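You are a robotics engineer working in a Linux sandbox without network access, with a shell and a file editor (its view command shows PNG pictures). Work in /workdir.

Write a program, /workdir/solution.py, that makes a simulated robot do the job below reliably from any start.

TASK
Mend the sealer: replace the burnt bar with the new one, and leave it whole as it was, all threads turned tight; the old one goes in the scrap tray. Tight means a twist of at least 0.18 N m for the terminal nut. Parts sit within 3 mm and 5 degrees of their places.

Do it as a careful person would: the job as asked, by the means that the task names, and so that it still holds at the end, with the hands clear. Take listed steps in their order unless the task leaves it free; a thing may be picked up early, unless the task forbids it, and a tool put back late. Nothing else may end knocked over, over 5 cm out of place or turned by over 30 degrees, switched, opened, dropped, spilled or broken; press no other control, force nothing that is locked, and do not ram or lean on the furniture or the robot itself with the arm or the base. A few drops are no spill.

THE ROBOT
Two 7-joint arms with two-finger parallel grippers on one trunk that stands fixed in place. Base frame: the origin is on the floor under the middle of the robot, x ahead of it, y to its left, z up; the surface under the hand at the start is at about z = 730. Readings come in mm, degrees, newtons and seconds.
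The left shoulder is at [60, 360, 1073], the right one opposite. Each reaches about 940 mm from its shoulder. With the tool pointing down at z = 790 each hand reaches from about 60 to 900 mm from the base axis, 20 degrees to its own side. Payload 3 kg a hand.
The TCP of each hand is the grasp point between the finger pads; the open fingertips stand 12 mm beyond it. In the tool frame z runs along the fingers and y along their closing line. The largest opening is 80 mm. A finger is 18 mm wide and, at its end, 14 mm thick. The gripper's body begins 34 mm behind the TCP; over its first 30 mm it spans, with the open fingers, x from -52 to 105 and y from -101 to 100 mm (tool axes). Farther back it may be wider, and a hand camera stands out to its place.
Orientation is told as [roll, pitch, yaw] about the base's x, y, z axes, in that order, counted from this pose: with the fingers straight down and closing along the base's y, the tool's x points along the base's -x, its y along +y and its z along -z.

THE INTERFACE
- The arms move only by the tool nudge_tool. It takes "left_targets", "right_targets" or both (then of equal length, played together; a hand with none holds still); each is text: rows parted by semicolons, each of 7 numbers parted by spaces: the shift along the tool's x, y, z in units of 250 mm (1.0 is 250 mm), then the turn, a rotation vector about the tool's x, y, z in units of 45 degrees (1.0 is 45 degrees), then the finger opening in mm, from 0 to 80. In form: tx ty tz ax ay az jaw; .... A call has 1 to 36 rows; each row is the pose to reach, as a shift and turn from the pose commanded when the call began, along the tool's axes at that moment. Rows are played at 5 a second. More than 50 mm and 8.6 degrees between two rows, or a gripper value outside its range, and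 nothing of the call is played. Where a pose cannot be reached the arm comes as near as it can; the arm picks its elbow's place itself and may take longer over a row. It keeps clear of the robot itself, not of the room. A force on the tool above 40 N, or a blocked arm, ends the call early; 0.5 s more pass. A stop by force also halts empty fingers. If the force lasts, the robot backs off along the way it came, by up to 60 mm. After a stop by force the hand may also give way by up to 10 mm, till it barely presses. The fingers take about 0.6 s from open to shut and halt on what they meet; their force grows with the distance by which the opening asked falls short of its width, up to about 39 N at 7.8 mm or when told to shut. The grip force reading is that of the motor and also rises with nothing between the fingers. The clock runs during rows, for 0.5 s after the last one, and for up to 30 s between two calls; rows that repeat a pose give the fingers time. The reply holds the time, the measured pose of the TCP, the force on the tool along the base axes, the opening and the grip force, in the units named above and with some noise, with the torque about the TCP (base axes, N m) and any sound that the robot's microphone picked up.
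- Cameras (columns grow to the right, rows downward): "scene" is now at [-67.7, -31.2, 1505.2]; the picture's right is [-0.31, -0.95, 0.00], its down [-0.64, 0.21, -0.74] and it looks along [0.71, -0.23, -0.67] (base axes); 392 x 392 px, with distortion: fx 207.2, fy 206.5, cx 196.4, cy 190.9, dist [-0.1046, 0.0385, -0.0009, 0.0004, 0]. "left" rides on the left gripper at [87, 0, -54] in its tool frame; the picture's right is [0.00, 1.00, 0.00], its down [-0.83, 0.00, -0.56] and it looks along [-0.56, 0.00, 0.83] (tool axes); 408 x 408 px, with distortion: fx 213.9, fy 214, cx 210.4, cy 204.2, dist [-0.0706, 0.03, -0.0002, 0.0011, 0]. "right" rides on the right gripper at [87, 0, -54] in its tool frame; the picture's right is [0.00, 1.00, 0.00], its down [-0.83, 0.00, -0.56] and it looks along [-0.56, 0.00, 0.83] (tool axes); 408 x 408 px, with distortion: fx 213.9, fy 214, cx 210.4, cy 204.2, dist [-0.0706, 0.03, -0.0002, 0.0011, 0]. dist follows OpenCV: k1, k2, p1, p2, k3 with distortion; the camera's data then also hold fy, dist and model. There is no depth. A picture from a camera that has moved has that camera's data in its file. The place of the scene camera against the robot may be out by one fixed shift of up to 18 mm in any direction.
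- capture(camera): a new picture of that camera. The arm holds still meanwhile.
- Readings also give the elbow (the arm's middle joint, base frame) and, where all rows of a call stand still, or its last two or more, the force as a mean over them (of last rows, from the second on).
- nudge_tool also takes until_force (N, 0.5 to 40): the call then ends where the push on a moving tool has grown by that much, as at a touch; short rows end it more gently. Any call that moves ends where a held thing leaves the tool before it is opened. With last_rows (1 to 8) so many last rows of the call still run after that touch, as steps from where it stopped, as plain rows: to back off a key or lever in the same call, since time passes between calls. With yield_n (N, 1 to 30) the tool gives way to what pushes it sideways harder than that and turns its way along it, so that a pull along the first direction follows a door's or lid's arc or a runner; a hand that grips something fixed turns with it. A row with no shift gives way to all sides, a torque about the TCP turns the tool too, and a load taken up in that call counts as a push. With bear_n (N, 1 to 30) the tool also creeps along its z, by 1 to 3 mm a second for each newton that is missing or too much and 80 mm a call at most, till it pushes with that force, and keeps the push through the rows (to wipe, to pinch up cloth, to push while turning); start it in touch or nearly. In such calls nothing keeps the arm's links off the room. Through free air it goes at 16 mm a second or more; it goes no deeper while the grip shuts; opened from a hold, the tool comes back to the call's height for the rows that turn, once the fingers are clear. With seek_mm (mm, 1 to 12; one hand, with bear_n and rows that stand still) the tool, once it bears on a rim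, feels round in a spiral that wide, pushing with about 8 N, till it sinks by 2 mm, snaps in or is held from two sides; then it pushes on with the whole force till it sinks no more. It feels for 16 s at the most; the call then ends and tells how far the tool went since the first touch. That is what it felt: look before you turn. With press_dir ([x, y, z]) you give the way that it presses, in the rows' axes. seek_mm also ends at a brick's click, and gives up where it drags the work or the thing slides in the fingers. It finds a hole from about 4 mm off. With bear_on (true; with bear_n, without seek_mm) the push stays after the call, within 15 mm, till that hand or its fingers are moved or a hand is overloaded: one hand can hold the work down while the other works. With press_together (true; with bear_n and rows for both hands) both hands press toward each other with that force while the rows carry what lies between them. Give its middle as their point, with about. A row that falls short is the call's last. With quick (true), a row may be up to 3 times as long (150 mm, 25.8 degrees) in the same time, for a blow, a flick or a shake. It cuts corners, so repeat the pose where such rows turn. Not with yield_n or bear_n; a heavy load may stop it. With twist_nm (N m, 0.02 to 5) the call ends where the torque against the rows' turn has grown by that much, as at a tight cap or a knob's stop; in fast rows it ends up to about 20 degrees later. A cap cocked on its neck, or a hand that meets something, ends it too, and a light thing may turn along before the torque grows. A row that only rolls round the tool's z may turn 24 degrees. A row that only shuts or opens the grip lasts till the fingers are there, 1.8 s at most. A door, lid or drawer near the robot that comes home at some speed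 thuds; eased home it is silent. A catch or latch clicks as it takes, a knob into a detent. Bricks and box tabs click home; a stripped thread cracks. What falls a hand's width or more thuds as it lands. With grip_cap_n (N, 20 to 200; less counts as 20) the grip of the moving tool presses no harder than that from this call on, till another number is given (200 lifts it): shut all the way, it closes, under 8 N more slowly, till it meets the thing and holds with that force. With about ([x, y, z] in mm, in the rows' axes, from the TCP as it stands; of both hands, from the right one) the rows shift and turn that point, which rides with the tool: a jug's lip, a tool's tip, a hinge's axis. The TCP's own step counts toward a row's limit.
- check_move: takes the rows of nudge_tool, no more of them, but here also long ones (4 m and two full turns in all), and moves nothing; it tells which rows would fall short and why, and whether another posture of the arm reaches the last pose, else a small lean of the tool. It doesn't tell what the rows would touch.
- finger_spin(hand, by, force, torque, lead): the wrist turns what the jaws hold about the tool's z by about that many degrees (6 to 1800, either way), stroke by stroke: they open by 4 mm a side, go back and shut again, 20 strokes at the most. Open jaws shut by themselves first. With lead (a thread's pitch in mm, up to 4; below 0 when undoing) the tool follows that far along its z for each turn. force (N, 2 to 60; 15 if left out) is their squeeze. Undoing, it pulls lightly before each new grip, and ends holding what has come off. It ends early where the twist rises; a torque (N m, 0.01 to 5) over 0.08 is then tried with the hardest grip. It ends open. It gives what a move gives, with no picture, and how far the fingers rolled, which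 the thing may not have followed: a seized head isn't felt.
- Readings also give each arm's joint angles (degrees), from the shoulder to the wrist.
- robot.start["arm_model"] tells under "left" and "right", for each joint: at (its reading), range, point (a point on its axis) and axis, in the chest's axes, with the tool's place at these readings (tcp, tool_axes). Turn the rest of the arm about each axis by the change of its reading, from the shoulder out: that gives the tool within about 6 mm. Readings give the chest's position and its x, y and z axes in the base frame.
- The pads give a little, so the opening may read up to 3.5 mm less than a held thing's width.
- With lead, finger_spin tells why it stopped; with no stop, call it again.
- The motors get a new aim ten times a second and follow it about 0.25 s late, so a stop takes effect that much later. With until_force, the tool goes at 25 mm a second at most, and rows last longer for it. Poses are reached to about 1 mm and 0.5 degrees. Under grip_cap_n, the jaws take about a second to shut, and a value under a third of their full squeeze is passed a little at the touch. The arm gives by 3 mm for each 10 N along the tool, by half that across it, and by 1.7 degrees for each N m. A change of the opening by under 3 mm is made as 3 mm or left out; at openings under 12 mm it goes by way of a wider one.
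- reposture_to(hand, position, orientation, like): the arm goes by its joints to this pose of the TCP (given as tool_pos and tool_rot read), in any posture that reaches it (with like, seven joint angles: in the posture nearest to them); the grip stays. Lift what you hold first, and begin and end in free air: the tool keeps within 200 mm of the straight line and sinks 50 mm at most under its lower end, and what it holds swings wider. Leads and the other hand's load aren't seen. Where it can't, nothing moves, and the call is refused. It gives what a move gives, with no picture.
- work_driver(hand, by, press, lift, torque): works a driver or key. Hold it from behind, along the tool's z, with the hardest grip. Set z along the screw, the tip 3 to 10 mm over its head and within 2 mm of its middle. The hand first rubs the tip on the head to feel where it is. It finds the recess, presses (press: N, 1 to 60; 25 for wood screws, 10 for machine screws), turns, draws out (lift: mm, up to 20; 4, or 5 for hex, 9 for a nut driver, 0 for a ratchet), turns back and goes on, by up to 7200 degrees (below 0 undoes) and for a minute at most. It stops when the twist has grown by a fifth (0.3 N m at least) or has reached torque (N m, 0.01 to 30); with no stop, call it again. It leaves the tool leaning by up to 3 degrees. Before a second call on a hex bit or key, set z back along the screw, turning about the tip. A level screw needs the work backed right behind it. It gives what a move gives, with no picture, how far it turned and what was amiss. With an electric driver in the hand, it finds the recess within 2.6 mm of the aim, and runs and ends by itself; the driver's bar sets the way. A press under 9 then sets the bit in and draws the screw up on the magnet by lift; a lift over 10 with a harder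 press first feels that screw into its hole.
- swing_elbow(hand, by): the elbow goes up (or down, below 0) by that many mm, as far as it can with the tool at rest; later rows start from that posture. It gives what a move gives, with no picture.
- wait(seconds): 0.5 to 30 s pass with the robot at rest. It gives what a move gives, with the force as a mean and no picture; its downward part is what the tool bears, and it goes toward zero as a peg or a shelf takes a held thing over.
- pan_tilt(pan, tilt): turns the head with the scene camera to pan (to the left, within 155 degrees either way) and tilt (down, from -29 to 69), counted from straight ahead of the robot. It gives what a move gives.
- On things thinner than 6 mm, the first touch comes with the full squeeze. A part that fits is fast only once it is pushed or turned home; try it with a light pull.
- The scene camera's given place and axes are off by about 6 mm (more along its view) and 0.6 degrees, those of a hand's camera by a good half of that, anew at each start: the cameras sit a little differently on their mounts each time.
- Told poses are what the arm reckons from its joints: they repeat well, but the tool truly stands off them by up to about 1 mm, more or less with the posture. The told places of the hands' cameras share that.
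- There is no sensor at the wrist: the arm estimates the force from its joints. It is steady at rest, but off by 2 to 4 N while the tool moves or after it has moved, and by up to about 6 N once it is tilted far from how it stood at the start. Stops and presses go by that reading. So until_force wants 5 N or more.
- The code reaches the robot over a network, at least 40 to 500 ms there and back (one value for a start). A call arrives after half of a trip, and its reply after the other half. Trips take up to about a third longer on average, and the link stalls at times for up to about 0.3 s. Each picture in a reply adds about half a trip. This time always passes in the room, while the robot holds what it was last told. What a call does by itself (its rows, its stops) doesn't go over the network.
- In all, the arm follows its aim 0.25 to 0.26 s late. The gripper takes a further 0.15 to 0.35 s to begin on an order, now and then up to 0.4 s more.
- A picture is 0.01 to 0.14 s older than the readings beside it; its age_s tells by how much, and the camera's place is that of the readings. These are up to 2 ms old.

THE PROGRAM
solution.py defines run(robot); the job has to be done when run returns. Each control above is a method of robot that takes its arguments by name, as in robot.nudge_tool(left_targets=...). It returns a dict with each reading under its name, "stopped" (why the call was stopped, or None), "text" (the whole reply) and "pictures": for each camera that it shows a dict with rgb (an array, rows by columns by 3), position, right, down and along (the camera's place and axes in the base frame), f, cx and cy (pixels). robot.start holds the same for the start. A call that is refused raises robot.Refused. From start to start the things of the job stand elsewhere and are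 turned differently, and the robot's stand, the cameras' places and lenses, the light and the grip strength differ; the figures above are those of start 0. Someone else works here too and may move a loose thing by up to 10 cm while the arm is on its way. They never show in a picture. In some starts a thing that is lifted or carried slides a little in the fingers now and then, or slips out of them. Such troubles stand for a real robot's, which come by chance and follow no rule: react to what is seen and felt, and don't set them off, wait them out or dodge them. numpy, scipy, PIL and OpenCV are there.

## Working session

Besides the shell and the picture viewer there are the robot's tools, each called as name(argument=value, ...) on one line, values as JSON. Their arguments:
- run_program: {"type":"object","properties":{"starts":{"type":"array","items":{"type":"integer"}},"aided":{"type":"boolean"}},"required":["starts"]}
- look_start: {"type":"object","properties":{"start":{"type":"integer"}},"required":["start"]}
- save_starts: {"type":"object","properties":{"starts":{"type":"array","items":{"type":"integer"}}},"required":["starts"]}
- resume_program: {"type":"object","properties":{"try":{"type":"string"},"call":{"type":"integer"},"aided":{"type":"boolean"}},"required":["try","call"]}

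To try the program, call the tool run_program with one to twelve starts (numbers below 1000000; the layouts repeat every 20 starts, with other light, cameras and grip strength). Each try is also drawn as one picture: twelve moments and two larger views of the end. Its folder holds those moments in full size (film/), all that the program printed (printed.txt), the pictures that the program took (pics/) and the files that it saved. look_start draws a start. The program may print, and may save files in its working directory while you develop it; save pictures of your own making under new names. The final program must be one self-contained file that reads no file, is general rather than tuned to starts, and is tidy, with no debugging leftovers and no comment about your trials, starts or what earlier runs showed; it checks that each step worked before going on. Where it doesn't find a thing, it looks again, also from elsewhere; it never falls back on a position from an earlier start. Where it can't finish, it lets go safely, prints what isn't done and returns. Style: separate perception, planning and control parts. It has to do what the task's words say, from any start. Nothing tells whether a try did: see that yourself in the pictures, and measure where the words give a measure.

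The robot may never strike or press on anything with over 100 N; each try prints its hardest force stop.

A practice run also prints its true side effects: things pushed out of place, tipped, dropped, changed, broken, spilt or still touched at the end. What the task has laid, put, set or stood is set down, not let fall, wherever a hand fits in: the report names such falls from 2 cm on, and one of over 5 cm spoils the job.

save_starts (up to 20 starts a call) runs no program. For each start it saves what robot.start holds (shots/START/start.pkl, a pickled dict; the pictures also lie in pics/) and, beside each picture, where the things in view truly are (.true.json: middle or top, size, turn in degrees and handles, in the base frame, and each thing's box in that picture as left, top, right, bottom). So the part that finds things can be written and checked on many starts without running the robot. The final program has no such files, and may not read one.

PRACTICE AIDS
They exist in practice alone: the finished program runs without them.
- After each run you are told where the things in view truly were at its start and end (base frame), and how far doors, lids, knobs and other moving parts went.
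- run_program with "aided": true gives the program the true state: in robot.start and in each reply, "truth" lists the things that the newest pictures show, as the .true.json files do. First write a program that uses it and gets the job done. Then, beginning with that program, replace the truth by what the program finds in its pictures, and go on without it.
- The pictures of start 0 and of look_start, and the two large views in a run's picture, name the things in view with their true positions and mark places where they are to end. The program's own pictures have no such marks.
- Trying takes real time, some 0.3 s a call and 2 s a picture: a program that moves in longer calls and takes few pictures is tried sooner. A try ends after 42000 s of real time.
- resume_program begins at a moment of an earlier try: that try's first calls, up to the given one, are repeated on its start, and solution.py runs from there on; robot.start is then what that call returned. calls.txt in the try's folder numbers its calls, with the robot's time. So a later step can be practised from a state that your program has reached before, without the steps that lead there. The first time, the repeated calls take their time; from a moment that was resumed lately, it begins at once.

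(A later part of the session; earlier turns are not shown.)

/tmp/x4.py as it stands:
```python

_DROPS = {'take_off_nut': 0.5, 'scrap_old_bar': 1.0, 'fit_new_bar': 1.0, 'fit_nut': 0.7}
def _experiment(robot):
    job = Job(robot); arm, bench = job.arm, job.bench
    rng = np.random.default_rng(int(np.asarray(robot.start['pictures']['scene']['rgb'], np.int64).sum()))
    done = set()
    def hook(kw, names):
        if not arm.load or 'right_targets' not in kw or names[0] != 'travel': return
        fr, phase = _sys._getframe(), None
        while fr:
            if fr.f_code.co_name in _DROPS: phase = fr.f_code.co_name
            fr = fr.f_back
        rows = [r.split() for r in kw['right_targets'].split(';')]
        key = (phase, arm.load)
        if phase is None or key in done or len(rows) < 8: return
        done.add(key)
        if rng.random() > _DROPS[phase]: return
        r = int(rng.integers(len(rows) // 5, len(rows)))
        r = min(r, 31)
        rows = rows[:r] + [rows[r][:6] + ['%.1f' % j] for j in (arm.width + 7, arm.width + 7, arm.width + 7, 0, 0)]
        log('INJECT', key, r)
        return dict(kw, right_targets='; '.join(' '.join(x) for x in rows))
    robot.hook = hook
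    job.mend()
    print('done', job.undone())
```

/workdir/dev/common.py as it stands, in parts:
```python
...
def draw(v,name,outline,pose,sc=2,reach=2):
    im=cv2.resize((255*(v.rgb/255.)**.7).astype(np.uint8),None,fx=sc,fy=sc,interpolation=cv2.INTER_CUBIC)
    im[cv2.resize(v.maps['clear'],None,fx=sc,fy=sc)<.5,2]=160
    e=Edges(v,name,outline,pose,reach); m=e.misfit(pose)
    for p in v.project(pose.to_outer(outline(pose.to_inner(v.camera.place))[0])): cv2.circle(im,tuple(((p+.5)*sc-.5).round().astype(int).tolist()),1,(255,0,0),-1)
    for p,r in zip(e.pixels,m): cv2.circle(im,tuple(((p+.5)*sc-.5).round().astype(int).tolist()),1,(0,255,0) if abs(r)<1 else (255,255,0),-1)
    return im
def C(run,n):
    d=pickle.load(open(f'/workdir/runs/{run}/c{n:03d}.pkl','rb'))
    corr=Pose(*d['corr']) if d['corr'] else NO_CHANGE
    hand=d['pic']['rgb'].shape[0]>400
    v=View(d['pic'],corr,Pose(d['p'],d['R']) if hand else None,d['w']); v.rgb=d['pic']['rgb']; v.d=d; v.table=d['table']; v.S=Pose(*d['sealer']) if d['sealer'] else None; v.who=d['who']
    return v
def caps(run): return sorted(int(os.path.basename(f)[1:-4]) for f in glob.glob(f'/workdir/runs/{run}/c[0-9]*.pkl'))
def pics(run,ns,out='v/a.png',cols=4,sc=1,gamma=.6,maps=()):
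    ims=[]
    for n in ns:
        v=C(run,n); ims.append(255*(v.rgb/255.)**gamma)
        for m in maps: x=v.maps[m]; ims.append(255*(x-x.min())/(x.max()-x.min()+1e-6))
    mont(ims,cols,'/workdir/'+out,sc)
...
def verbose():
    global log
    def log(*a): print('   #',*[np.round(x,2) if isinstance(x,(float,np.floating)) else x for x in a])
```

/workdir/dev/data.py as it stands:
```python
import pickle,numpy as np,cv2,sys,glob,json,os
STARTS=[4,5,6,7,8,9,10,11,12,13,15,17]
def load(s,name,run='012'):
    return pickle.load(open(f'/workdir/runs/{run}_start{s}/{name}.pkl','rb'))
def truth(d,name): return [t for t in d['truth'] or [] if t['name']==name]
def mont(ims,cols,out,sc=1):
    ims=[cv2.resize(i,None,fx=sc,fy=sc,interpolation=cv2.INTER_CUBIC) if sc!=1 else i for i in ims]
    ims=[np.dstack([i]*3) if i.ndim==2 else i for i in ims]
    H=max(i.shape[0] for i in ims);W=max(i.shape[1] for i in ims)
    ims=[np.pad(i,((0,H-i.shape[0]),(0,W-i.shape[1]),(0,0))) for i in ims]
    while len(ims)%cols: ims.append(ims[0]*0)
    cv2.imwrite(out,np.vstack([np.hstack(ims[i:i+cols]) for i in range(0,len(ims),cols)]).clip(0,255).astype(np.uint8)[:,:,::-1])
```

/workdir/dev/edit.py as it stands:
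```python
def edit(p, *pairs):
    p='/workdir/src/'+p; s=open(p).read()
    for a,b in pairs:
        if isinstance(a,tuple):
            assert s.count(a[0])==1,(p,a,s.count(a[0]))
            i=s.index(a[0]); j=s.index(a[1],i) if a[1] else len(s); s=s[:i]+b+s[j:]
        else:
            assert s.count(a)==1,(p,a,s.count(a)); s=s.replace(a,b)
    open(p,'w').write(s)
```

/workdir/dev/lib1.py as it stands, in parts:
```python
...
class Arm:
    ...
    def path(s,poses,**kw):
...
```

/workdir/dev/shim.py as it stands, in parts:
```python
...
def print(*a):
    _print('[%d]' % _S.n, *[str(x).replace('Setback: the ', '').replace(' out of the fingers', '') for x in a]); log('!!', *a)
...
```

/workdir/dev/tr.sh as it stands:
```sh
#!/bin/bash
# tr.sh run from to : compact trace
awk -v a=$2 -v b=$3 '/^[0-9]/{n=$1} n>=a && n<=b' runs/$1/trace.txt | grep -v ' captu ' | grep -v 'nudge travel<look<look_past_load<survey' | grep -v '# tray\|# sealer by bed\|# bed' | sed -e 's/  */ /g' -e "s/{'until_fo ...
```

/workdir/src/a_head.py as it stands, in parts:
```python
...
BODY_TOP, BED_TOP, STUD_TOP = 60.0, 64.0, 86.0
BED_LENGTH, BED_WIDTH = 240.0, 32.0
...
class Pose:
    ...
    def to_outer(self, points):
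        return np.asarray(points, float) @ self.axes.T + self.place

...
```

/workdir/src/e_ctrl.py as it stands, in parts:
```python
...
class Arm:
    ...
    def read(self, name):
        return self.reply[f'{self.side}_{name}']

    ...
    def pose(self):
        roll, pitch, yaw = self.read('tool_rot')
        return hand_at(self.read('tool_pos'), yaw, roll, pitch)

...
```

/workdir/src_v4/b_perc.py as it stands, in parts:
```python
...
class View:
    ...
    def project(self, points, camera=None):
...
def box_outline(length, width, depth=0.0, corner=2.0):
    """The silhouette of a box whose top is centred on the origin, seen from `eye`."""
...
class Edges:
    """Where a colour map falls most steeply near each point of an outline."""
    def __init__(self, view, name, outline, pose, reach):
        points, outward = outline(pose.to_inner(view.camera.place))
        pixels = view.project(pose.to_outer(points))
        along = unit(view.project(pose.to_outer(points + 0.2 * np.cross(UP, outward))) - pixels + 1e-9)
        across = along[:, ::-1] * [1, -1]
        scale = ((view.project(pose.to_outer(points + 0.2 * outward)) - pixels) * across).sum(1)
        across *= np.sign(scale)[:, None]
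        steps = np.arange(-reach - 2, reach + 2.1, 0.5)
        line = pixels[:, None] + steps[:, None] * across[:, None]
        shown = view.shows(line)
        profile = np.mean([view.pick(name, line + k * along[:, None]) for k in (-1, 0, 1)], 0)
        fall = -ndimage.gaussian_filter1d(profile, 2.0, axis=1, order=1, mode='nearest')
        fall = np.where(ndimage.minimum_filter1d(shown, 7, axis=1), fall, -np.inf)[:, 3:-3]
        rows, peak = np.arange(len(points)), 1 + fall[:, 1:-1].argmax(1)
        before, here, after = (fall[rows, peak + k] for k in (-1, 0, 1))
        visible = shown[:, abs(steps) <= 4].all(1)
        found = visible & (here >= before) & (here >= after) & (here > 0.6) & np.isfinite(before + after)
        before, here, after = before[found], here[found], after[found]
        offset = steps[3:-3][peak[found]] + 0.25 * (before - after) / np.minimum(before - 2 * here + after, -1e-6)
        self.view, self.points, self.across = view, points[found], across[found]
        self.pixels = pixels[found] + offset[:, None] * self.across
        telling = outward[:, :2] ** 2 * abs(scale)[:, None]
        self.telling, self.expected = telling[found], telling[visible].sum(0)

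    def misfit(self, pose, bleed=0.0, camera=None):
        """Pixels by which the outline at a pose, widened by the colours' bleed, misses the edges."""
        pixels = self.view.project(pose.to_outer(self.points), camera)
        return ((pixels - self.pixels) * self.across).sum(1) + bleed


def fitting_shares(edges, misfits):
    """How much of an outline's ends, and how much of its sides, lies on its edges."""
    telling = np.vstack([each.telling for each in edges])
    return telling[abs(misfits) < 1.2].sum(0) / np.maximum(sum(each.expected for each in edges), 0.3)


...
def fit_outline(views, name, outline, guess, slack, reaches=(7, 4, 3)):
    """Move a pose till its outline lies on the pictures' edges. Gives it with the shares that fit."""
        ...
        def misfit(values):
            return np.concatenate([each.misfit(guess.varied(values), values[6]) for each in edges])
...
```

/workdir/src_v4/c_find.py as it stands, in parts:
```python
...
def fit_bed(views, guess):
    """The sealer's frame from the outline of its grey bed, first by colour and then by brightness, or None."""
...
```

run_program(starts=[0,7], aided=true)

```text
start 0: the program ran to its end; ended at 184 s after 99 calls; force stops 0; side effects: none; picture: runs/027_start0/film.png
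truly, at the start (base frame, mm): new bar middle [533.0, -28.0, 747.0], turned -91.0 degrees; terminal nut middle [688.0, -45.0, 811.0], turned -90.0 degrees; terminal nut middle [688.0, -245.0, 811.0], turned -90.0 degrees; burnt bar middle [688.0, -145.0, 799.0], turned -90.0 degrees; sealer scrap top [542.0, -356.0, 734.0], turned -76.0 degrees; sealer press arm middle [688.0, -348.0, 987.0], turned to 100.0 degrees (shut 0.0, open 100.0); bar rest middle [533.0, -28.0, 736.0], turned -91.0 degrees; scrap tray middle [542.0, -356.0, 741.0], turned -76.0 degrees; thumb nut middle [568.0, 220.0, 737.0], turned -90.0 degrees; filling funnel middle [708.0, 190.0, 782.0], turned -90.0 degrees; bag sealer middle [685.0, -181.0, 788.0], turned -90.0 degrees; funnel rest middle [708.0, 190.0, 745.0], turned -90.0 degrees; ring arm middle [553.0, 348.0, 738.0], turned 0.0 degrees
truly, at the end (base frame, mm): new bar middle [420.0, -44.0, 735.0], turned -90.0 degrees; terminal nut middle [688.0, -45.0, 811.0], turned -90.0 degrees; terminal nut middle [688.0, -245.0, 811.0], turned -90.0 degrees; burnt bar middle [688.0, -145.0, 799.0], turned -90.0 degrees; sealer scrap top [542.0, -356.0, 734.0], turned -76.0 degrees; sealer press arm middle [688.0, -348.0, 987.0], turned to 100.0 degrees (shut 0.0, open 100.0); scrap tray middle [542.0, -356.0, 741.0], turned -76.0 degrees; ring arm middle [553.0, 348.0, 738.0], turned 0.0 degrees; bag sealer middle [685.0, -181.0, 788.0], turned -90.0 degrees; spacer sleeve middle [633.0, 475.0, 797.0], turned -90.0 degrees; thumb nut middle [568.0, 220.0, 737.0], turned -90.0 degrees; bar rest middle [533.0, -28.0, 736.0], turned -91.0 degrees; bag spout middle [578.0, 545.0, 763.0], turned -90.0 degrees; filling stand base middle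 [688.0, 350.0, 819.0], turned -90.0 degrees; filling funnel middle [708.0, 190.0, 782.0], turned -90.0 degrees
truly, parts that move: sealer press arm turns from 0 (shut) to 100 (open) degrees: 100 at the start, 100 to 100 on the way, 100 at the end
[52] on edge [462.81 -44.97 742.47] [ 1. -0.  0.]
[80] True [-0.2   0.47  6.12] [ 0. -0. -1.]
[81] 0.9742082419187863
[87] ['the burnt bar is not in the scrap tray', 'the new bar is not on the sealer', 'the inner nut has not been tightened', 'the outer nut has not been tightened']

start 7: the program ran to its end; ended at 234 s after 111 calls; force stops 0; side effects: none; picture: runs/027_start7/film.png
truly, at the start (base frame, mm): new bar middle [526.0, -67.0, 747.0], turned -122.0 degrees; terminal nut middle [688.0, -45.0, 811.0], turned -90.0 degrees; terminal nut middle [688.0, -245.0, 811.0], turned -90.0 degrees; burnt bar middle [688.0, -145.0, 799.0], turned -90.0 degrees; sealer scrap top [519.0, -356.0, 734.0], turned -103.0 degrees; sealer press arm middle [688.0, -348.0, 987.0], turned to 100.0 degrees (shut 0.0, open 100.0); bar rest middle [526.0, -67.0, 736.0], turned -122.0 degrees; thumb nut middle [568.0, 220.0, 737.0], turned -90.0 degrees; filling funnel middle [708.0, 190.0, 782.0], turned -90.0 degrees; scrap tray middle [519.0, -356.0, 741.0], turned -103.0 degrees; funnel rest middle [708.0, 190.0, 745.0], turned -90.0 degrees; bag sealer middle [685.0, -181.0, 788.0], turned -90.0 degrees; ring arm middle [553.0, 348.0, 738.0], turned 0.0 degrees; filling stand base middle [688.0, 350.0, 819.0], turned -90.0 degrees
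truly, at the end (base frame, mm): new bar middle [378.0, -24.0, 735.0], turned -90.0 degrees; terminal nut middle [688.0, -45.0, 811.0], turned -90.0 degrees; terminal nut middle [688.0, -245.0, 811.0], turned -90.0 degrees; burnt bar middle [688.0, -145.0, 799.0], turned -90.0 degrees; sealer scrap top [519.0, -356.0, 734.0], turned -103.0 degrees; sealer press arm middle [688.0, -348.0, 987.0], turned to 100.0 degrees (shut 0.0, open 100.0); scrap tray middle [519.0, -356.0, 741.0], turned -103.0 degrees; bar rest middle [526.0, -67.0, 736.0], turned -122.0 degrees; ring arm middle [553.0, 348.0, 738.0], turned 0.0 degrees; bag sealer middle [685.0, -181.0, 788.0], turned -90.0 degrees; spacer sleeve middle [633.0, 475.0, 797.0], turned -90.0 degrees; thumb nut middle [568.0, 220.0, 737.0], turned -90.0 degrees; bag spout middle [578.0, 545.0, 763.0], turned -90.0 degrees; filling stand base middle [688.0, 350.0, 819.0], turned -90.0 degrees; filling funnel middle [708.0, 190.0, 782.0], turned -90.0 degrees
truly, parts that move: sealer press arm turns from 0 (shut) to 100 (open) degrees: 100 at the start, 100 to 100 on the way, 100 at the end
[51] on edge [401.42 -24.89 742.72] [ 1.   -0.01 -0.  ]
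[72] bed of the sealer was not seen.
[92] True [ 0.09 -0.16  4.25] [-0. -0. -1.]
[93] 0.41800478116022743
[99] ['the burnt bar is not in the scrap tray', 'the new bar is not on the sealer', 'the inner nut has not been tightened', 'the outer nut has not been tightened']
```

```bash
cd /workdir; awk '/^[0-9]/{n=$1} n>=50 && n<=84' runs/027_start7/trace.txt | sed -e 's/  */ /g' | cut -c1-190; python3 - <<'E'
exec(open('/workdir/dev/common.py').read())
pics('027_start7',[70,72,81,83] if 81 in caps('027_start7') else [c for c in caps('027_start7') if 69<c<86][:4]); print(caps('027_start7'))
E
```

```text
50 113.3 nudge set_down<park<withdraw_helper<_experiment [466.8, -234.3, 1004.1] [-0.2, -0.1, 0.0] F [0.6, 0.7, -1.3] T -0.05 w 60.5 j [6.7, 49.5] 
51 121.1 nudge travel<withdraw_helper<_experiment [466.9, -234.3, 1004.1] [-0.2, -0.1, 0.0] F [1.6, 0.5, -2.3] T -0.19 w 60.5 j [6.7, 49.4] 
 # !! on edge [401.42 -24.89 742.72] [ 1. -0.01 -0. ]
52 126.9 nudge travel<look<measure_sealer<fetch [686.9, -119.7, 856.1] [0.0, -0.3, -85.0] F [0.3, 0.5, -1.1] T 0.01 w 60.5 j [-9.2, 45.3] 
53 126.9 captu look<measure_sealer<fetch<_experiment {'camera': 'right'} [686.9, -119.7, 856.1] [0.0, -0.3, -85.0] F [0.3, 0.5, -1.1] T 0.01 w 60.5 j [-9.2, 45.3] 
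54 132.4 nudge travel<look<measure_sealer<fetch [687.6, -169.5, 856.0] [0.1, 0.1, 90.1] F [1.4, -0.1, -1.2] T -0.07 w 60.5 j [-37.3, 50.4] 
55 132.4 captu look<measure_sealer<fetch<_experiment {'camera': 'right'} [687.6, -169.5, 856.0] [0.1, 0.1, 90.1] F [1.4, -0.1, -1.2] T -0.07 w 60.5 j [-37.3, 50.4] 
 # bed [0.1 0. ] 0.11 [ 687.26 -144.38 793.8 ] [0.49 0.93] [0.89 0.92]
56 139.9 nudge travel<look<_looks<_look_at_bar [368.3, -49.3, 819.0] [-0.1, 0.1, 89.5] F [-0.1, -0.5, -1.7] T 0.07 w 80.0 j [-41.9, 25.4] 
57 139.9 captu look<_looks<_look_at_bar<inspect {'camera': 'right'} [368.3, -49.3, 819.0] [-0.1, 0.1, 89.5] F [-0.1, -0.5, -1.7] T 0.07 w 80.0 j [-41.9, 25.4] 
58 142.0 nudge travel<look<_looks<_look_at_bar [424.2, -49.9, 819.6] [0.0, 0.1, 89.5] F [1.3, 0.7, -0.1] T -0.02 w 80.0 j [-41.7, 29.6] 
59 142.0 captu look<_looks<_look_at_bar<inspect {'camera': 'right'} [424.2, -49.9, 819.6] [0.0, 0.1, 89.5] F [1.3, 0.7, -0.1] T -0.02 w 80.0 j [-41.7, 29.6] 
 # taped [399.42 -25.26 748.06] 88.37 [ 0.16 -0.01 0.99] [0.08 0.17] 0.06
 # bare 24.00 [393.39 -24.47 755.47] 89.90 [ 0. -0. 1.] [0.04 0.21] 0.57 0.00
 # bare 10.00 [395.68 -23.2 753.28] 90.04 [-0.02 0. 1. ] [0.83 0.98] 0.89 0.03
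 # lies new bar [400.87 -23.2 741.36] 90.04 [1. 0. 0.02] [ 21.95 286.26 -52.41 221.95 285.88 -52.46] False
 # grip ([395.67 -23.2 754.28] [90.04 -0.89 0.01] 10.00 26.00) True
60 144.4 nudge travel<take<pick_up<fetch [395.1, -22.9, 782.1] [-0.7, -0.1, 90.0] F [0.0, -0.3, -2.6] T -0.03 w 25.8 j [-50.4, 25.8] 
61 146.5 nudge feel<approach<take<pick_up {'until_force': 8.0} [395.4, -22.9, 754.4] [-1.0, 0.1, 90.4] F [1.2, -0.5, -0.7] T -0.07 w 25.8 j [-56.9, 24.4] 
62 148.0 nudge set_opening<grip<take<pick_up [395.4, -23.0, 754.5] [-1.0, 0.1, 90.4] F [0.1, -1.1, 0.0] T 0.0 w 9.4 j [-56.9, 24.4] 
63 149.6 nudge feel<take<pick_up<fetch {'until_force': 10.0} [395.4, -23.2, 766.1] [-1.0, 0.0, 90.4] F [0.2, -0.1, -4.0] T -0.11 w 9.4 j [-54.8, 25.1] 
64 151.3 nudge travel<set_down<park<fetch [390.7, -25.1, 771.6] [-28.2, -0.1, 90.1] F [1.8, 2.4, -2.7] T -0.22 w 9.4 j [-102.1, 27.3] 
65 155.1 nudge feel<set_down<park<fetch {'until_force': 6.0} [390.5, -25.2, 753.9] [-27.9, 0.1, 90.0] F [2.9, 0.1, -2.5] T 0.0 w 9.4 j [-104.7, 28.3] 13 (right hand): the force on the tool c
 # set down new bar True [-0.02 -0.21 -0.89]
66 156.5 nudge set_opening<set_down<park<fetch [390.4, -25.2, 754.0] [-27.9, 0.0, 90.0] F [2.8, -1.1, -0.8] T 0.04 w 23.5 j [-104.7, 28.3] 
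67 158.2 nudge set_down<park<fetch<_experiment [382.8, -24.8, 781.8] [-27.9, 0.0, 90.0] F [3.3, -0.2, -3.2] T -0.11 w 23.5 j [-99.5, 27.0] 
68 166.2 nudge travel<look<measure_sealer<fetch [687.3, -119.4, 855.9] [0.0, 0.3, -84.7] F [1.4, 1.4, -1.3] T -0.08 w 60.5 j [-6.2, 44.8] 
69 167.1 nudge travel<look<measure_sealer<fetch [687.2, -119.3, 856.0] [0.0, 0.3, -84.6] F [1.3, 1.7, -1.2] T -0.08 w 60.5 j [-6.2, 44.8] 
70 167.1 captu look<measure_sealer<fetch<_experiment {'camera': 'right'} [687.2, -119.3, 856.0] [0.0, 0.3, -84.6] F [1.3, 1.7, -1.2] T -0.08 w 60.5 j [-6.2, 44.8] 
71 172.7 nudge travel<look<measure_sealer<fetch [686.4, -169.5, 856.5] [-0.3, 0.3, 90.2] F [1.4, -0.2, -0.8] T -0.17 w 60.5 j [-34.2, 48.5] 
72 172.7 captu look<measure_sealer<fetch<_experiment {'camera': 'right'} [686.4, -169.5, 856.5] [-0.3, 0.3, 90.2] F [1.4, -0.2, -0.8] T -0.17 w 60.5 j [-34.2, 48.5] 
 # bed [-0.01 0.04] -0.07 [ 687.25 -144.34 793.8 ] [0.45 0.93] [0.31 0.92]
 # bed [-0.01 10.04] -0.07 [ 687.25 -144.34 793.8 ] [0.46 0.92] [0.31 0.92]
 # !! Setback: the bed of the sealer was not seen.
73 174.6 nudge set_opening<draw_back<clear_hands<_experiment [686.7, -169.8, 856.4] [-0.3, 0.2, 89.9] F [0.9, 0.4, -1.0] T -0.14 w 68.5 j [-34.2, 48.6] 
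74 176.7 nudge feel<draw_back<clear_hands<_experiment {'until_force': 12.0} [687.2, -169.7, 881.2] [-0.3, 0.3, 89.8] F [0.1, -0.5, -1.5] T -0.07 w 68.5 j [-32.3, 50.7] 
75 181.7 nudge travel<look<look_past_load<survey [518.2, -275.3, 1019.6] [0.2, 10.0, 0.2] F [-1.2, 0.6, -1.5] T -0.18 w 80.0 j [5.8, 64.5] 
76 181.7 captu look<look_past_load<survey<_experiment {'camera': 'right'} [518.2, -275.3, 1019.6] [0.2, 10.0, 0.2] F [-1.2, 0.6, -1.5] T -0.18 w 80.0 j [5.8, 64.5] 
77 184.8 nudge travel<look<look_past_load<survey [516.5, -34.7, 1020.2] [-0.2, 10.1, 0.2] F [-1.4, 0.4, -1.5] T -0.03 w 80.0 j [-5.5, 66.7] 
78 184.8 captu look<look_past_load<survey<_experiment {'camera': 'right'} [516.5, -34.7, 1020.2] [-0.2, 10.1, 0.2] F [-1.4, 0.4, -1.5] T -0.03 w 80.0 j [-5.5, 66.7] 
79 187.0 nudge travel<look<look_past_load<survey [617.0, -145.1, 1019.1] [0.1, 25.0, 0.5] F [-1.5, 0.4, -1.2] T 0.05 w 80.0 j [-9.4, 90.6] 
80 187.0 captu look<look_past_load<survey<_experiment {'camera': 'right'} [617.0, -145.1, 1019.1] [0.1, 25.0, 0.5] F [-1.5, 0.4, -1.2] T 0.05 w 80.0 j [-9.4, 90.6] 
 # sealer by bed ([ 0. -4. 0.] 90.15)
 # tray [ 518.44 -355.61 751.8 ] 77.07 [1. 0.96]
 # bar new bar [0.86 0.71 0.45] ([384.47 -25.4 739.35] 89.74 0.44) [1. 1.]
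 # rest [525.83 -66.84 741.8 ] 57.96
81 193.4 nudge travel<look<measure_sealer<fetch [687.7, -119.9, 855.8] [0.0, -0.1, -85.1] F [1.1, 0.0, -1.0] T -0.05 w 60.0 j [-13.8, 45.8] 
82 193.4 captu look<measure_sealer<fetch<_experiment {'camera': 'right'} [687.7, -119.9, 855.8] [0.0, -0.1, -85.1] F [1.1, 0.0, -1.0] T -0.05 w 60.0 j [-13.8, 45.8] 
83 199.0 nudge travel<look<measure_sealer<fetch [687.5, -169.3, 855.5] [0.2, 0.1, 90.2] F [0.2, -0.6, -1.5] T 0.08 w 60.0 j [-40.5, 51.8] 
84 199.0 captu look<measure_sealer<fetch<_experiment {'camera': 'right'} [687.5, -169.3, 855.5] [0.2, 0.1, 90.2] F [0.2, -0.6, -1.5] T 0.08 w 60.0 j [-40.5, 51.8] 
 # bed [0.02 0.08] -0.06 [ 687.28 -144.3 793.8 ] [0.68 0.91] [0.89 0.92]
[2, 4, 6, 8, 10, 12, 19, 21, 23, 25, 27, 29, 31, 33, 35, 53, 55, 57, 59, 70, 72, 76, 78, 80, 82, 84, 86, 88, 93]
```

View /workdir/v/a.png

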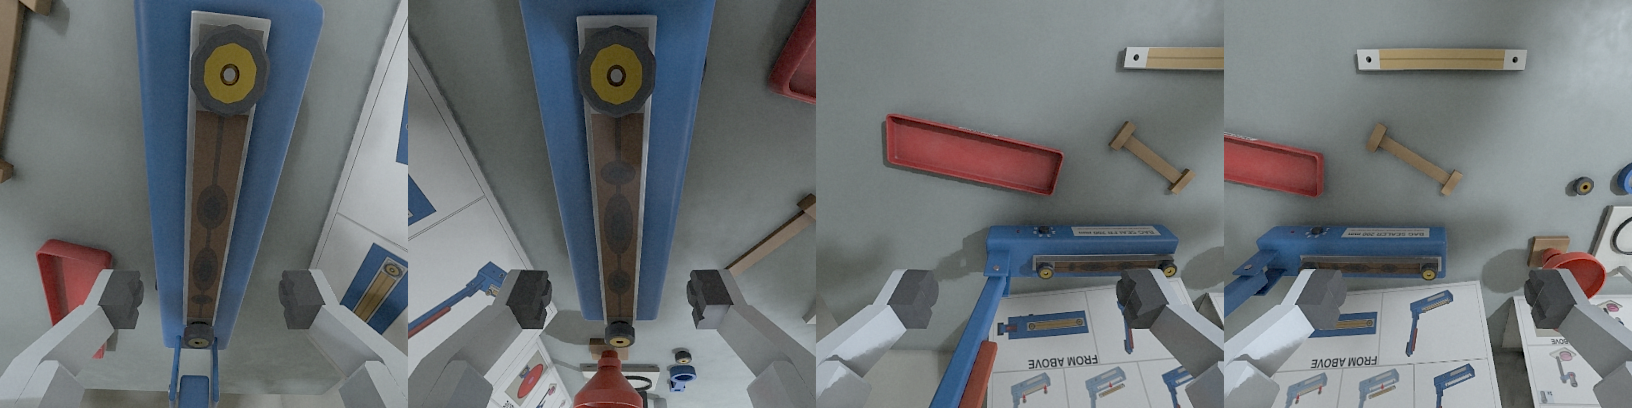

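```bash
cd /workdir; python3 - <<'E'
exec(open('/workdir/dev/common.py').read())
verbose()
ims=[]
for ns in ((70,72),(82,84)):
    vs=[C('027_start7',n) for n in ns]
    f=fit_bed(vs,vs[0].S)
    o=box_outline(BED_LENGTH, BED_WIDTH, BED_TOP - BODY_TOP)
    for v in vs: ims.append(draw(v,'red',o,vs[0].S,sc=4,reach=3)[:300,650:1100])
mont(ims,4,'v/a.png')
E
```

```text
   # bed [-0.01  0.04] -0.07 [ 687.25 -144.34  793.8 ] [0.45 0.93] [0.31 0.92]
   # bed [0.02 0.08] -0.06 [ 687.28 -144.3   793.8 ] [0.68 0.91] [0.89 0.92]
```

View /workdir/v/a.png

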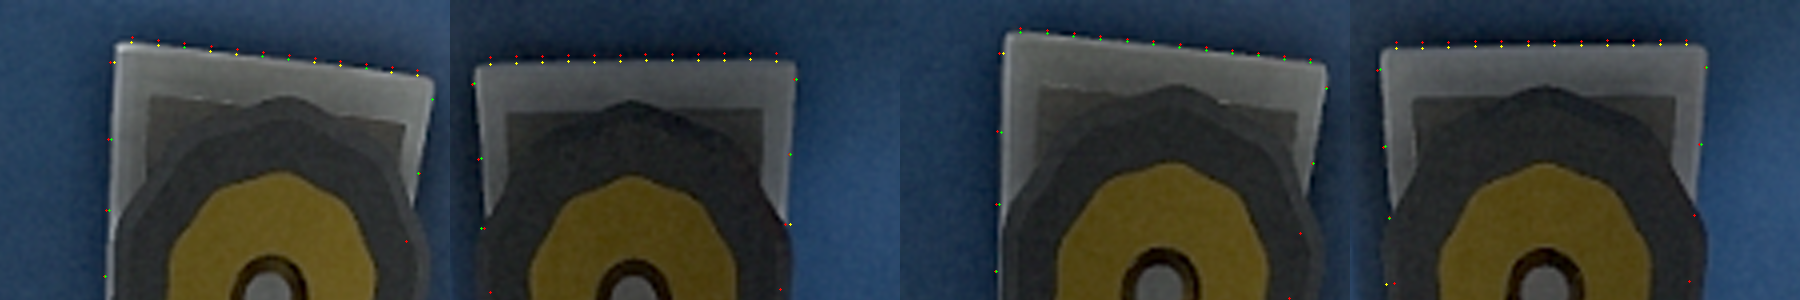

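```bash
cd /workdir; python3 - <<'E'
exec(open('/workdir/dev/common.py').read())
o=box_outline(BED_LENGTH, BED_WIDTH, BED_TOP - BODY_TOP); R=[]
for run in sorted(glob.glob('runs/02[0-7]_start*')):
    run=os.path.basename(run); ns=[n for n in caps(run) if 'measure_sealer' in pickle.load(open(f'runs/{run}/c{n:03d}.pkl','rb'))['who']]
    for a,b in list(zip(ns[::2],ns[1::2]))[:2]:
        vs=[C(run,a),C(run,b)]; f,sh=fit_outline(vs,'red',o,vs[0].S,[4,4,0,0,0,2],(6,3,3))
        E=[Edges(v,'red',o,f,3) for v in vs]; m=np.concatenate([e.misfit(f) for e in E]); t=np.vstack([e.telling for e in E])*5
        e=t[:,0]>1; s=t[:,1]>1
        R.append((np.median(m[e]/t[e,0]),np.median(m[s]/t[s,1]),np.median(t[e,0]),*sh))
R=np.array(R); print(len(R)); print(np.percentile(R,[0,10,50,90,100],axis=0))
E
```

```text
46
[[-0.44 -0.25  2.46  0.27  0.9 ]
 [-0.24 -0.15  2.5   0.87  0.94]
 [-0.01 -0.08  2.78  0.89  0.97]
 [ 0.22  0.01  3.06  0.9   1.  ]
 [ 0.39  0.09  3.42  0.93  1.  ]]
```

```bash
cd /workdir; python3 - <<'E'
import sys; sys.path.insert(0,'dev')
from edit import edit
edit('b_perc.py',
("scale = ((view.project(pose.to_outer(points + 0.2 * outward)) - pixels) * across).sum(1)","scale = ((view.project(pose.to_outer(points + 0.2 * outward)) - pixels) * across).sum(1) / 0.2"),
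("    return telling[abs(misfits) < 1.2].sum(0) / np.maximum(sum(each.expected for each in edges), 0.3)",
 "    fitting = abs(misfits) < np.maximum(1.2, 0.7 * telling.sum(1))\n    return telling[fitting].sum(0) / np.maximum(sum(each.expected for each in edges), 1.5)"))
E
dev/build.sh dev /tmp/x4.py
```

```text
1831 solution.py
```

run_program(starts=[40,41,44,49], aided=true)

```text
start 40: the program ran to its end; ended at 1423 s after 591 calls; force stops 0; side effects: none; picture: runs/028_start40/film.png
truly, at the start (base frame, mm): new bar middle [533.0, -28.0, 747.0], turned -91.0 degrees; terminal nut middle [688.0, -45.0, 811.0], turned -90.0 degrees; terminal nut middle [688.0, -245.0, 811.0], turned -90.0 degrees; burnt bar middle [688.0, -145.0, 799.0], turned -90.0 degrees; sealer scrap top [542.0, -356.0, 734.0], turned -76.0 degrees; sealer press arm middle [688.0, -348.0, 987.0], turned to 100.0 degrees (shut 0.0, open 100.0); filling funnel middle [708.0, 190.0, 782.0], turned -90.0 degrees; scrap tray middle [542.0, -356.0, 741.0], turned -76.0 degrees; funnel rest middle [708.0, 190.0, 745.0], turned -90.0 degrees; thumb nut middle [568.0, 220.0, 737.0], turned -90.0 degrees; filling stand base middle [688.0, 350.0, 819.0], turned -90.0 degrees; bag sealer middle [685.0, -181.0, 788.0], turned -90.0 degrees; ring arm middle [553.0, 348.0, 738.0], turned 0.0 degrees; bar rest middle [533.0, -28.0, 736.0], turned -91.0 degrees; filling stand leaflet middle [927.0, 350.0, 863.0], turned -90.0 degrees; spacer sleeve middle [633.0, 475.0, 797.0], turned -90.0 degrees
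truly, at the end (base frame, mm): new bar middle [687.0, -145.0, 799.0], turned -89.0 degrees; terminal nut middle [686.0, -45.0, 811.0], turned 11.0 degrees; terminal nut middle [478.0, -166.0, 737.0], turned 36.0 degrees; burnt bar middle [538.0, -355.0, 739.0], turned -76.0 degrees; sealer scrap top [542.0, -356.0, 734.0], turned -76.0 degrees; scrap tray middle [542.0, -356.0, 741.0], turned -76.0 degrees; sealer press arm middle [688.0, -347.0, 987.0], turned to 100.0 degrees (shut 0.0, open 100.0); bag sealer middle [684.0, -181.0, 788.0], turned -90.0 degrees; bar rest middle [533.0, -28.0, 736.0], turned -91.0 degrees; ring arm middle [553.0, 348.0, 738.0], turned 0.0 degrees; spacer sleeve middle [633.0, 475.0, 797.0], turned -90.0 degrees; thumb nut middle [568.0, 220.0, 737.0], turned -90.0 degrees; bag spout middle [578.0, 545.0, 763.0], turned -90.0 degrees; sealer leaflet middle [869.0, -147.0, 863.0], turned -87.0 degrees; filling stand base middle [688.0, 350.0, 819.0], turned -90.0 degrees; filling funnel middle [708.0, 190.0, 782.0], turned -90.0 degrees
truly, parts that move: sealer press arm turns from 0 (shut) to 100 (open) degrees: 100 at the start, 100 to 100 on the way, 100 at the end
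[91] outer nut slipped.
[136] burnt bar slipped.
[220] new bar slipped.
[277] outer nut slipped.
[448] inner nut slipped.
[476] Setback: there is no free way for the hand.
[483] Setback: there is no free way for the hand.
[490] Setback: there is no free way for the hand.
[497] Setback: there is no free way for the hand.
[504] Setback: there is no free way for the hand.
[511] Setback: there is no free way for the hand.
[518] Setback: there is no free way for the hand.
[534] done ['the inner nut has not been tightened']

start 41: the program ran to its end; ended at 1586 s after 837 calls; force stops 0; side effects: sealer bar burnt was dropped, not set down; picture: runs/028_start41/film.png
truly, at the start (base frame, mm): new bar middle [595.0, -58.0, 747.0], turned -92.0 degrees; terminal nut middle [688.0, -45.0, 811.0], turned -90.0 degrees; terminal nut middle [688.0, -245.0, 811.0], turned -90.0 degrees; burnt bar middle [688.0, -145.0, 799.0], turned -90.0 degrees; sealer scrap top [497.0, -307.0, 734.0], turned -95.0 degrees; sealer press arm middle [688.0, -348.0, 987.0], turned to 100.0 degrees (shut 0.0, open 100.0); scrap tray middle [497.0, -307.0, 741.0], turned -95.0 degrees; bag sealer middle [685.0, -181.0, 788.0], turned -90.0 degrees; filling funnel middle [708.0, 190.0, 782.0], turned -90.0 degrees; thumb nut middle [568.0, 220.0, 737.0], turned -90.0 degrees; bar rest middle [595.0, -58.0, 736.0], turned -92.0 degrees; funnel rest middle [708.0, 190.0, 745.0], turned -90.0 degrees; ring arm middle [553.0, 347.0, 738.0], turned 0.0 degrees
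truly, at the end (base frame, mm): new bar middle [688.0, -145.0, 799.0], turned -90.0 degrees; terminal nut middle [687.0, -45.0, 811.0], turned -66.0 degrees; terminal nut middle [687.0, -245.0, 811.0], turned 8.0 degrees; burnt bar middle [493.0, -309.0, 739.0], turned -98.0 degrees; sealer scrap top [489.0, -310.0, 734.0], turned -98.0 degrees; scrap tray middle [489.0, -310.0, 741.0], turned -98.0 degrees; bag sealer middle [684.0, -181.0, 788.0], turned -90.0 degrees; sealer press arm middle [687.0, -347.0, 987.0], turned to 100.0 degrees (shut 0.0, open 100.0); bar rest middle [595.0, -58.0, 736.0], turned -92.0 degrees; ring arm middle [553.0, 347.0, 738.0], turned 0.0 degrees; spacer sleeve middle [633.0, 475.0, 797.0], turned -90.0 degrees; thumb nut middle [568.0, 220.0, 737.0], turned -90.0 degrees; bag spout middle [578.0, 545.0, 763.0], turned -90.0 degrees; sealer leaflet middle [895.0, -121.0, 863.0], turned -97.0 degrees; filling stand base middle [688.0, 350.0, 819.0], turned -90.0 degrees; filling funnel middle [708.0, 190.0, 782.0], turned -90.0 degrees
truly, parts that move: sealer press arm turns from 0 (shut) to 100 (open) degrees: 100 at the start, 100 to 100 on the way, 100 at the end
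[60] inner nut slipped.
[117] outer nut slipped.
[145] outer nut was not felt where it was seen.
[209] burnt bar slipped.
[245] hand touched something where it expected room.
[268] hand touched something where it expected room.
[291] hand touched something where it expected room.
[334] burnt bar slipped.
[389] new bar slipped.
[562] inner nut slipped.
[747] done []

start 44: the program ran to its end; ended at 6427 s after 3448 calls; force stops 2, the hardest at 48 N; side effects: none; picture: runs/028_start44/film.png
truly, at the start (base frame, mm): new bar middle [528.0, -97.0, 747.0], turned -89.0 degrees; terminal nut middle [688.0, -95.0, 811.0], turned -90.0 degrees; terminal nut middle [688.0, -295.0, 811.0], turned -90.0 degrees; burnt bar middle [688.0, -195.0, 799.0], turned -90.0 degrees; sealer scrap top [531.0, -404.0, 734.0], turned -73.0 degrees; sealer press arm middle [688.0, -398.0, 987.0], turned to 100.0 degrees (shut 0.0, open 100.0); scrap tray middle [531.0, -404.0, 741.0], turned -73.0 degrees; thumb nut middle [568.0, 170.0, 737.0], turned -90.0 degrees; bar rest middle [528.0, -97.0, 736.0], turned -89.0 degrees; filling funnel middle [708.0, 140.0, 782.0], turned -90.0 degrees; bag sealer middle [685.0, -231.0, 788.0], turned -90.0 degrees; funnel rest middle [708.0, 140.0, 745.0], turned -90.0 degrees; ring arm middle [553.0, 298.0, 738.0], turned 0.0 degrees; filling stand base middle [688.0, 300.0, 819.0], turned -90.0 degrees
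truly, at the end (base frame, mm): new bar middle [687.0, -195.0, 799.0], turned -90.0 degrees; terminal nut middle [687.0, -95.0, 811.0], turned 16.0 degrees; terminal nut middle [687.0, -295.0, 811.0], turned -31.0 degrees; burnt bar middle [340.0, -354.0, 748.0], turned -90.0 degrees; sealer scrap top [363.0, -379.0, 734.0], turned -90.0 degrees; sealer press arm middle [687.0, -397.0, 987.0], turned to 100.0 degrees (shut 0.0, open 100.0); scrap tray middle [363.0, -379.0, 741.0], turned -90.0 degrees; bar rest middle [528.0, -97.0, 736.0], turned -89.0 degrees; spacer sleeve middle [633.0, 425.0, 797.0], turned -90.0 degrees; ring arm middle [553.0, 298.0, 738.0], turned 0.0 degrees; bag sealer middle [684.0, -231.0, 788.0], turned -90.0 degrees; bag spout middle [578.0, 495.0, 763.0], turned -90.0 degrees; thumb nut middle [568.0, 170.0, 737.0], turned -90.0 degrees; filling stand base middle [688.0, 300.0, 819.0], turned -90.0 degrees
truly, parts that move: sealer press arm turns from 0 (shut) to 100 (open) degrees: 100 at the start, 100 to 100 on the way, 100 at the end
[58] inner nut slipped.
[131] burnt bar slipped.
[234] scrap tray is not where it was.
[253] scrap tray was not found.
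[272] scrap tray was not found.
[291] scrap tray was not found.
[310] scrap tray was not found.
[329] scrap tray was not found.
[348] scrap tray was not found.
[368] new bar slipped.
[395] outer nut slipped.
[465] outer nut did not go on its stud.
[1001] bed of the sealer was not seen.
[1274] burnt bar could not be taken squarely.
[1544] burnt bar could not be taken squarely.
[1816] burnt bar could not be taken squarely.
[2087] burnt bar could not be taken squarely.
[2370] burnt bar could not be taken squarely.
[2645] burnt bar could not be taken squarely.
[2896] fingers missed the burnt bar.
[2899] done ['the burnt bar is not in the scrap tray']

start 49: the program ran to its end; ended at 1292 s after 611 calls; force stops 0; side effects: none; picture: runs/028_start49/film.png
truly, at the start (base frame, mm): new bar middle [459.0, -40.0, 747.0], turned -102.0 degrees; terminal nut middle [638.0, -45.0, 811.0], turned -90.0 degrees; terminal nut middle [638.0, -245.0, 811.0], turned -90.0 degrees; burnt bar middle [638.0, -145.0, 799.0], turned -90.0 degrees; sealer scrap top [475.0, -350.0, 734.0], turned -71.0 degrees; sealer press arm middle [638.0, -348.0, 987.0], turned to 100.0 degrees (shut 0.0, open 100.0); filling funnel middle [658.0, 190.0, 782.0], turned -90.0 degrees; scrap tray middle [475.0, -350.0, 741.0], turned -71.0 degrees; funnel rest middle [658.0, 190.0, 745.0], turned -90.0 degrees; thumb nut middle [518.0, 220.0, 737.0], turned -90.0 degrees; bag sealer middle [635.0, -181.0, 788.0], turned -90.0 degrees; bar rest middle [459.0, -40.0, 736.0], turned -102.0 degrees; filling stand base middle [638.0, 350.0, 819.0], turned -90.0 degrees; ring arm middle [503.0, 348.0, 738.0], turned 0.0 degrees; sealer leaflet middle [825.0, -136.0, 863.0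], turned -82.0 degrees
truly, at the end (base frame, mm): new bar middle [636.0, -144.0, 799.0], turned -90.0 degrees; terminal nut middle [635.0, -45.0, 811.0], turned -90.0 degrees; terminal nut middle [637.0, -245.0, 811.0], turned -41.0 degrees; burnt bar middle [478.0, -348.0, 739.0], turned -71.0 degrees; sealer scrap top [475.0, -350.0, 734.0], turned -71.0 degrees; sealer press arm middle [638.0, -347.0, 987.0], turned to 100.0 degrees (shut 0.0, open 100.0); bag sealer middle [633.0, -181.0, 788.0], turned -89.0 degrees; bar rest middle [460.0, -40.0, 736.0], turned -102.0 degrees; sealer leaflet middle [825.0, -136.0, 863.0], turned -82.0 degrees; ring arm middle [503.0, 348.0, 738.0], turned 0.0 degrees; spacer sleeve middle [583.0, 475.0, 797.0], turned -90.0 degrees; scrap tray middle [475.0, -350.0, 741.0], turned -71.0 degrees; thumb nut middle [518.0, 220.0, 737.0], turned -90.0 degrees; bag spout middle [528.0, 545.0, 763.0], turned -90.0 degrees; filling funnel middle [658.0, 190.0, 782.0], turned -90.0 degrees; filling stand base middle [638.0, 350.0, 819.0], turned -90.0 degrees
truly, parts that move: sealer press arm turns from 0 (shut) to 100 (open) degrees: 100 at the start, 100 to 100 on the way, 100 at the end
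[58] inner nut slipped.
[139] outer nut slipped.
[181] burnt bar slipped.
[229] new bar slipped.
[383] bed of the sealer was not seen.
[566] done []
```

```bash
cd /workdir; dev/tr.sh 028_start40 440 486 170
```

```text
440 1156.0 travel<look<_looks<_look_at_nut [456.9, -164.5, 774.3] [0.1, 0.2, 60.7] F [-2.2, -0.4, -1.1] w 80.0 j [-38.1, 17.3] 
442 1159.1 travel<look<_looks<_look_at_nut [458.0, -164.4, 774.8] [0.0, 0.2, 0.1] F [-3.1, 0.8, -0.7] w 80.0 j [-22.5, 14.4] 
 # nut inner nut [ 457.48 -164.55 729.9 ] ([ 457.39 -164.62 745.17] [0. 0. 1.])
 # grip ([ 457.39 -164.62 744.17] [0.43 0. 0. ] 27.00 44.00) True
444 1162.2 travel<take<pick_up<fetch [457.8, -164.3, 772.6] [0.1, 0.1, 0.2] F [-2.9, 0.0, -0.3] w 43.9 j [-22.9, 13.9] 
445 1164.8 feel<approach<take<pick_up uf8.0 [457.2, -164.5, 744.1] [0.1, 0.1, 0.6] F [-3.0, -0.9, 1.3] w 43.9 j [-26.0, 10.3] 
446 1166.3 set_opening<grip<take<pick_up [457.2, -164.6, 744.0] [0.1, 0.1, 0.6] F [-2.9, -0.7, 1.5] w 27.2 j [-26.0, 10.3] 
447 1168.0 feel<take<pick_up<fetch uf10.0 [457.4, -164.8, 756.4] [0.1, 0.1, 0.6] F [-2.9, -1.4, -1.5] w 27.2 j [-24.8, 11.8] 
 # INJECT (fit_nut inner nut) 15
448 1173.4 travel<look<set_nut_on_stud<fit_nut [533.1, -191.6, 847.7] [0.1, -0.2, -16.9] F [-3.6, -0.9, -0.7] w 0.0 j [-12.3, 28.0] ['heard: thud']
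 # !! Setback: the inner nut slipped out of the fingers.
449 1175.1 set_opening<draw_back<clear_hands<_experiment [533.1, -191.6, 847.7] [0.1, -0.2, -16.9] F [-3.7, -0.9, -0.7] w 8.1 j [-12.3, 28.0] 
450 1177.4 feel<draw_back<clear_hands<_experiment uf12.0 [533.1, -191.5, 872.7] [0.1, -0.2, -16.9] F [-3.1, -0.5, -1.4] w 8.1 j [-9.3, 31.2] 
 # bar burnt bar [] None [0. 0.]
 # rest [530.96 -30.26 741.9 ] 88.76
 # guesses ((0.82 [ 539.27 -194.67 744.9 ] 0.00) (0.49 [ 540.77 -199.17 744.9 ] 0.00) (0.33 [ 527.27 -112.17 744.9 ] 0.00) (0.19 [ 507.77 -242.67 761.9 ] 0.00))
457 1197.3 travel<look<_looks<_look_at_nut [540.1, -194.5, 784.7] [0.1, -0.1, -59.7] F [-2.7, 0.3, 0.8] w 80.0 j [-8.3, 20.3] 
459 1203.0 travel<look<_looks<_look_at_nut [539.3, -194.7, 774.4] [0.0, -0.1, 60.4] F [-2.4, -0.1, -0.8] w 80.0 j [-36.5, 23.8] 
461 1206.2 travel<look<_looks<_look_at_nut [539.4, -194.5, 794.8] [0.1, -0.1, 0.3] F [-3.1, -1.5, -0.1] w 80.0 j [-20.5, 22.7] 
 # nut inner nut [ 539.27 -194.67 729.9 ] ([ 539.31 -193.88 744.92] [0. 0. 1.])
463 1210.7 travel<look<measure_sealer<fetch [686.9, -119.0, 856.0] [-0.3, 0.0, -84.3] F [-2.9, -0.8, -1.0] w 60.1 j [-4.0, 45.3] 
465 1216.6 travel<look<measure_sealer<fetch [687.1, -169.6, 856.6] [-0.3, -0.1, 90.4] F [-1.7, -0.1, -1.4] w 60.1 j [-30.9, 47.3] 
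467 1223.2 travel<look<_looks<_look_at_nut [539.1, -194.6, 784.5] [0.0, -0.1, -60.0] F [-1.1, 0.1, -0.8] w 80.0 j [-8.3, 20.4] 
469 1229.0 travel<look<_looks<_look_at_nut [539.1, -193.8, 774.5] [0.1, 0.3, 60.4] F [-2.5, 1.1, 1.4] w 80.0 j [-35.3, 24.0] 
471 1232.0 travel<look<_looks<_look_at_nut [539.0, -192.9, 795.2] [0.4, 0.0, 0.5] F [-1.6, -0.9, -1.1] w 80.0 j [-19.0, 22.6] 
 # nut inner nut [ 539.31 -193.88 729.9 ] ([ 539.19 -193.81 744.88] [0. 0. 1.])
 # grip ([ 539.19 -193.81 743.88] [45.38 0. 0. ] 27.00 44.00) True
473 1235.7 travel<take<pick_up<fetch [539.2, -194.0, 771.8] [-0.1, 0.2, 45.5] F [-1.7, 0.6, 1.0] w 43.9 j [-33.1, 22.9] 
474 1238.0 feel<approach<take<pick_up uf8.0 [539.4, -194.3, 743.8] [-0.1, 0.2, 45.2] F [-2.3, -0.1, -0.4] w 43.9 j [-36.0, 20.2] 
475 1239.7 set_opening<grip<take<pick_up [539.3, -194.1, 743.9] [-0.1, 0.2, 45.3] F [-2.0, -0.4, -0.3] w 27.0 j [-36.0, 20.2] 
476 1241.3 feel<take<pick_up<fetch uf10.0 [539.1, -193.6, 756.1] [-0.1, 0.2, 45.2] F [-3.6, -1.7, -1.5] w 27.0 j [-34.6, 21.3] 
 # !! Setback: there is no free way for the hand.
477 1249.1 feel<draw_back<clear_hands<_experiment uf12.0 [539.0, -193.8, 780.6] [-0.1, 0.2, 45.2] F [-2.9, -0.5, -1.2] w 27.0 j [-31.6, 23.6] 
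 # bar burnt bar [] None [0. 0.]
 # rest [530.96 -30.26 741.9 ] 88.76
 # !! Setback: there is no free way for the hand.
484 1271.2 feel<draw_back<clear_hands<_experiment uf12.0 [616.5, -145.8, 925.2] [0.2, 25.1, 0.6] F [-2.4, -0.2, 0.5] w 26.1 j [-7.3, 79.4] 
```

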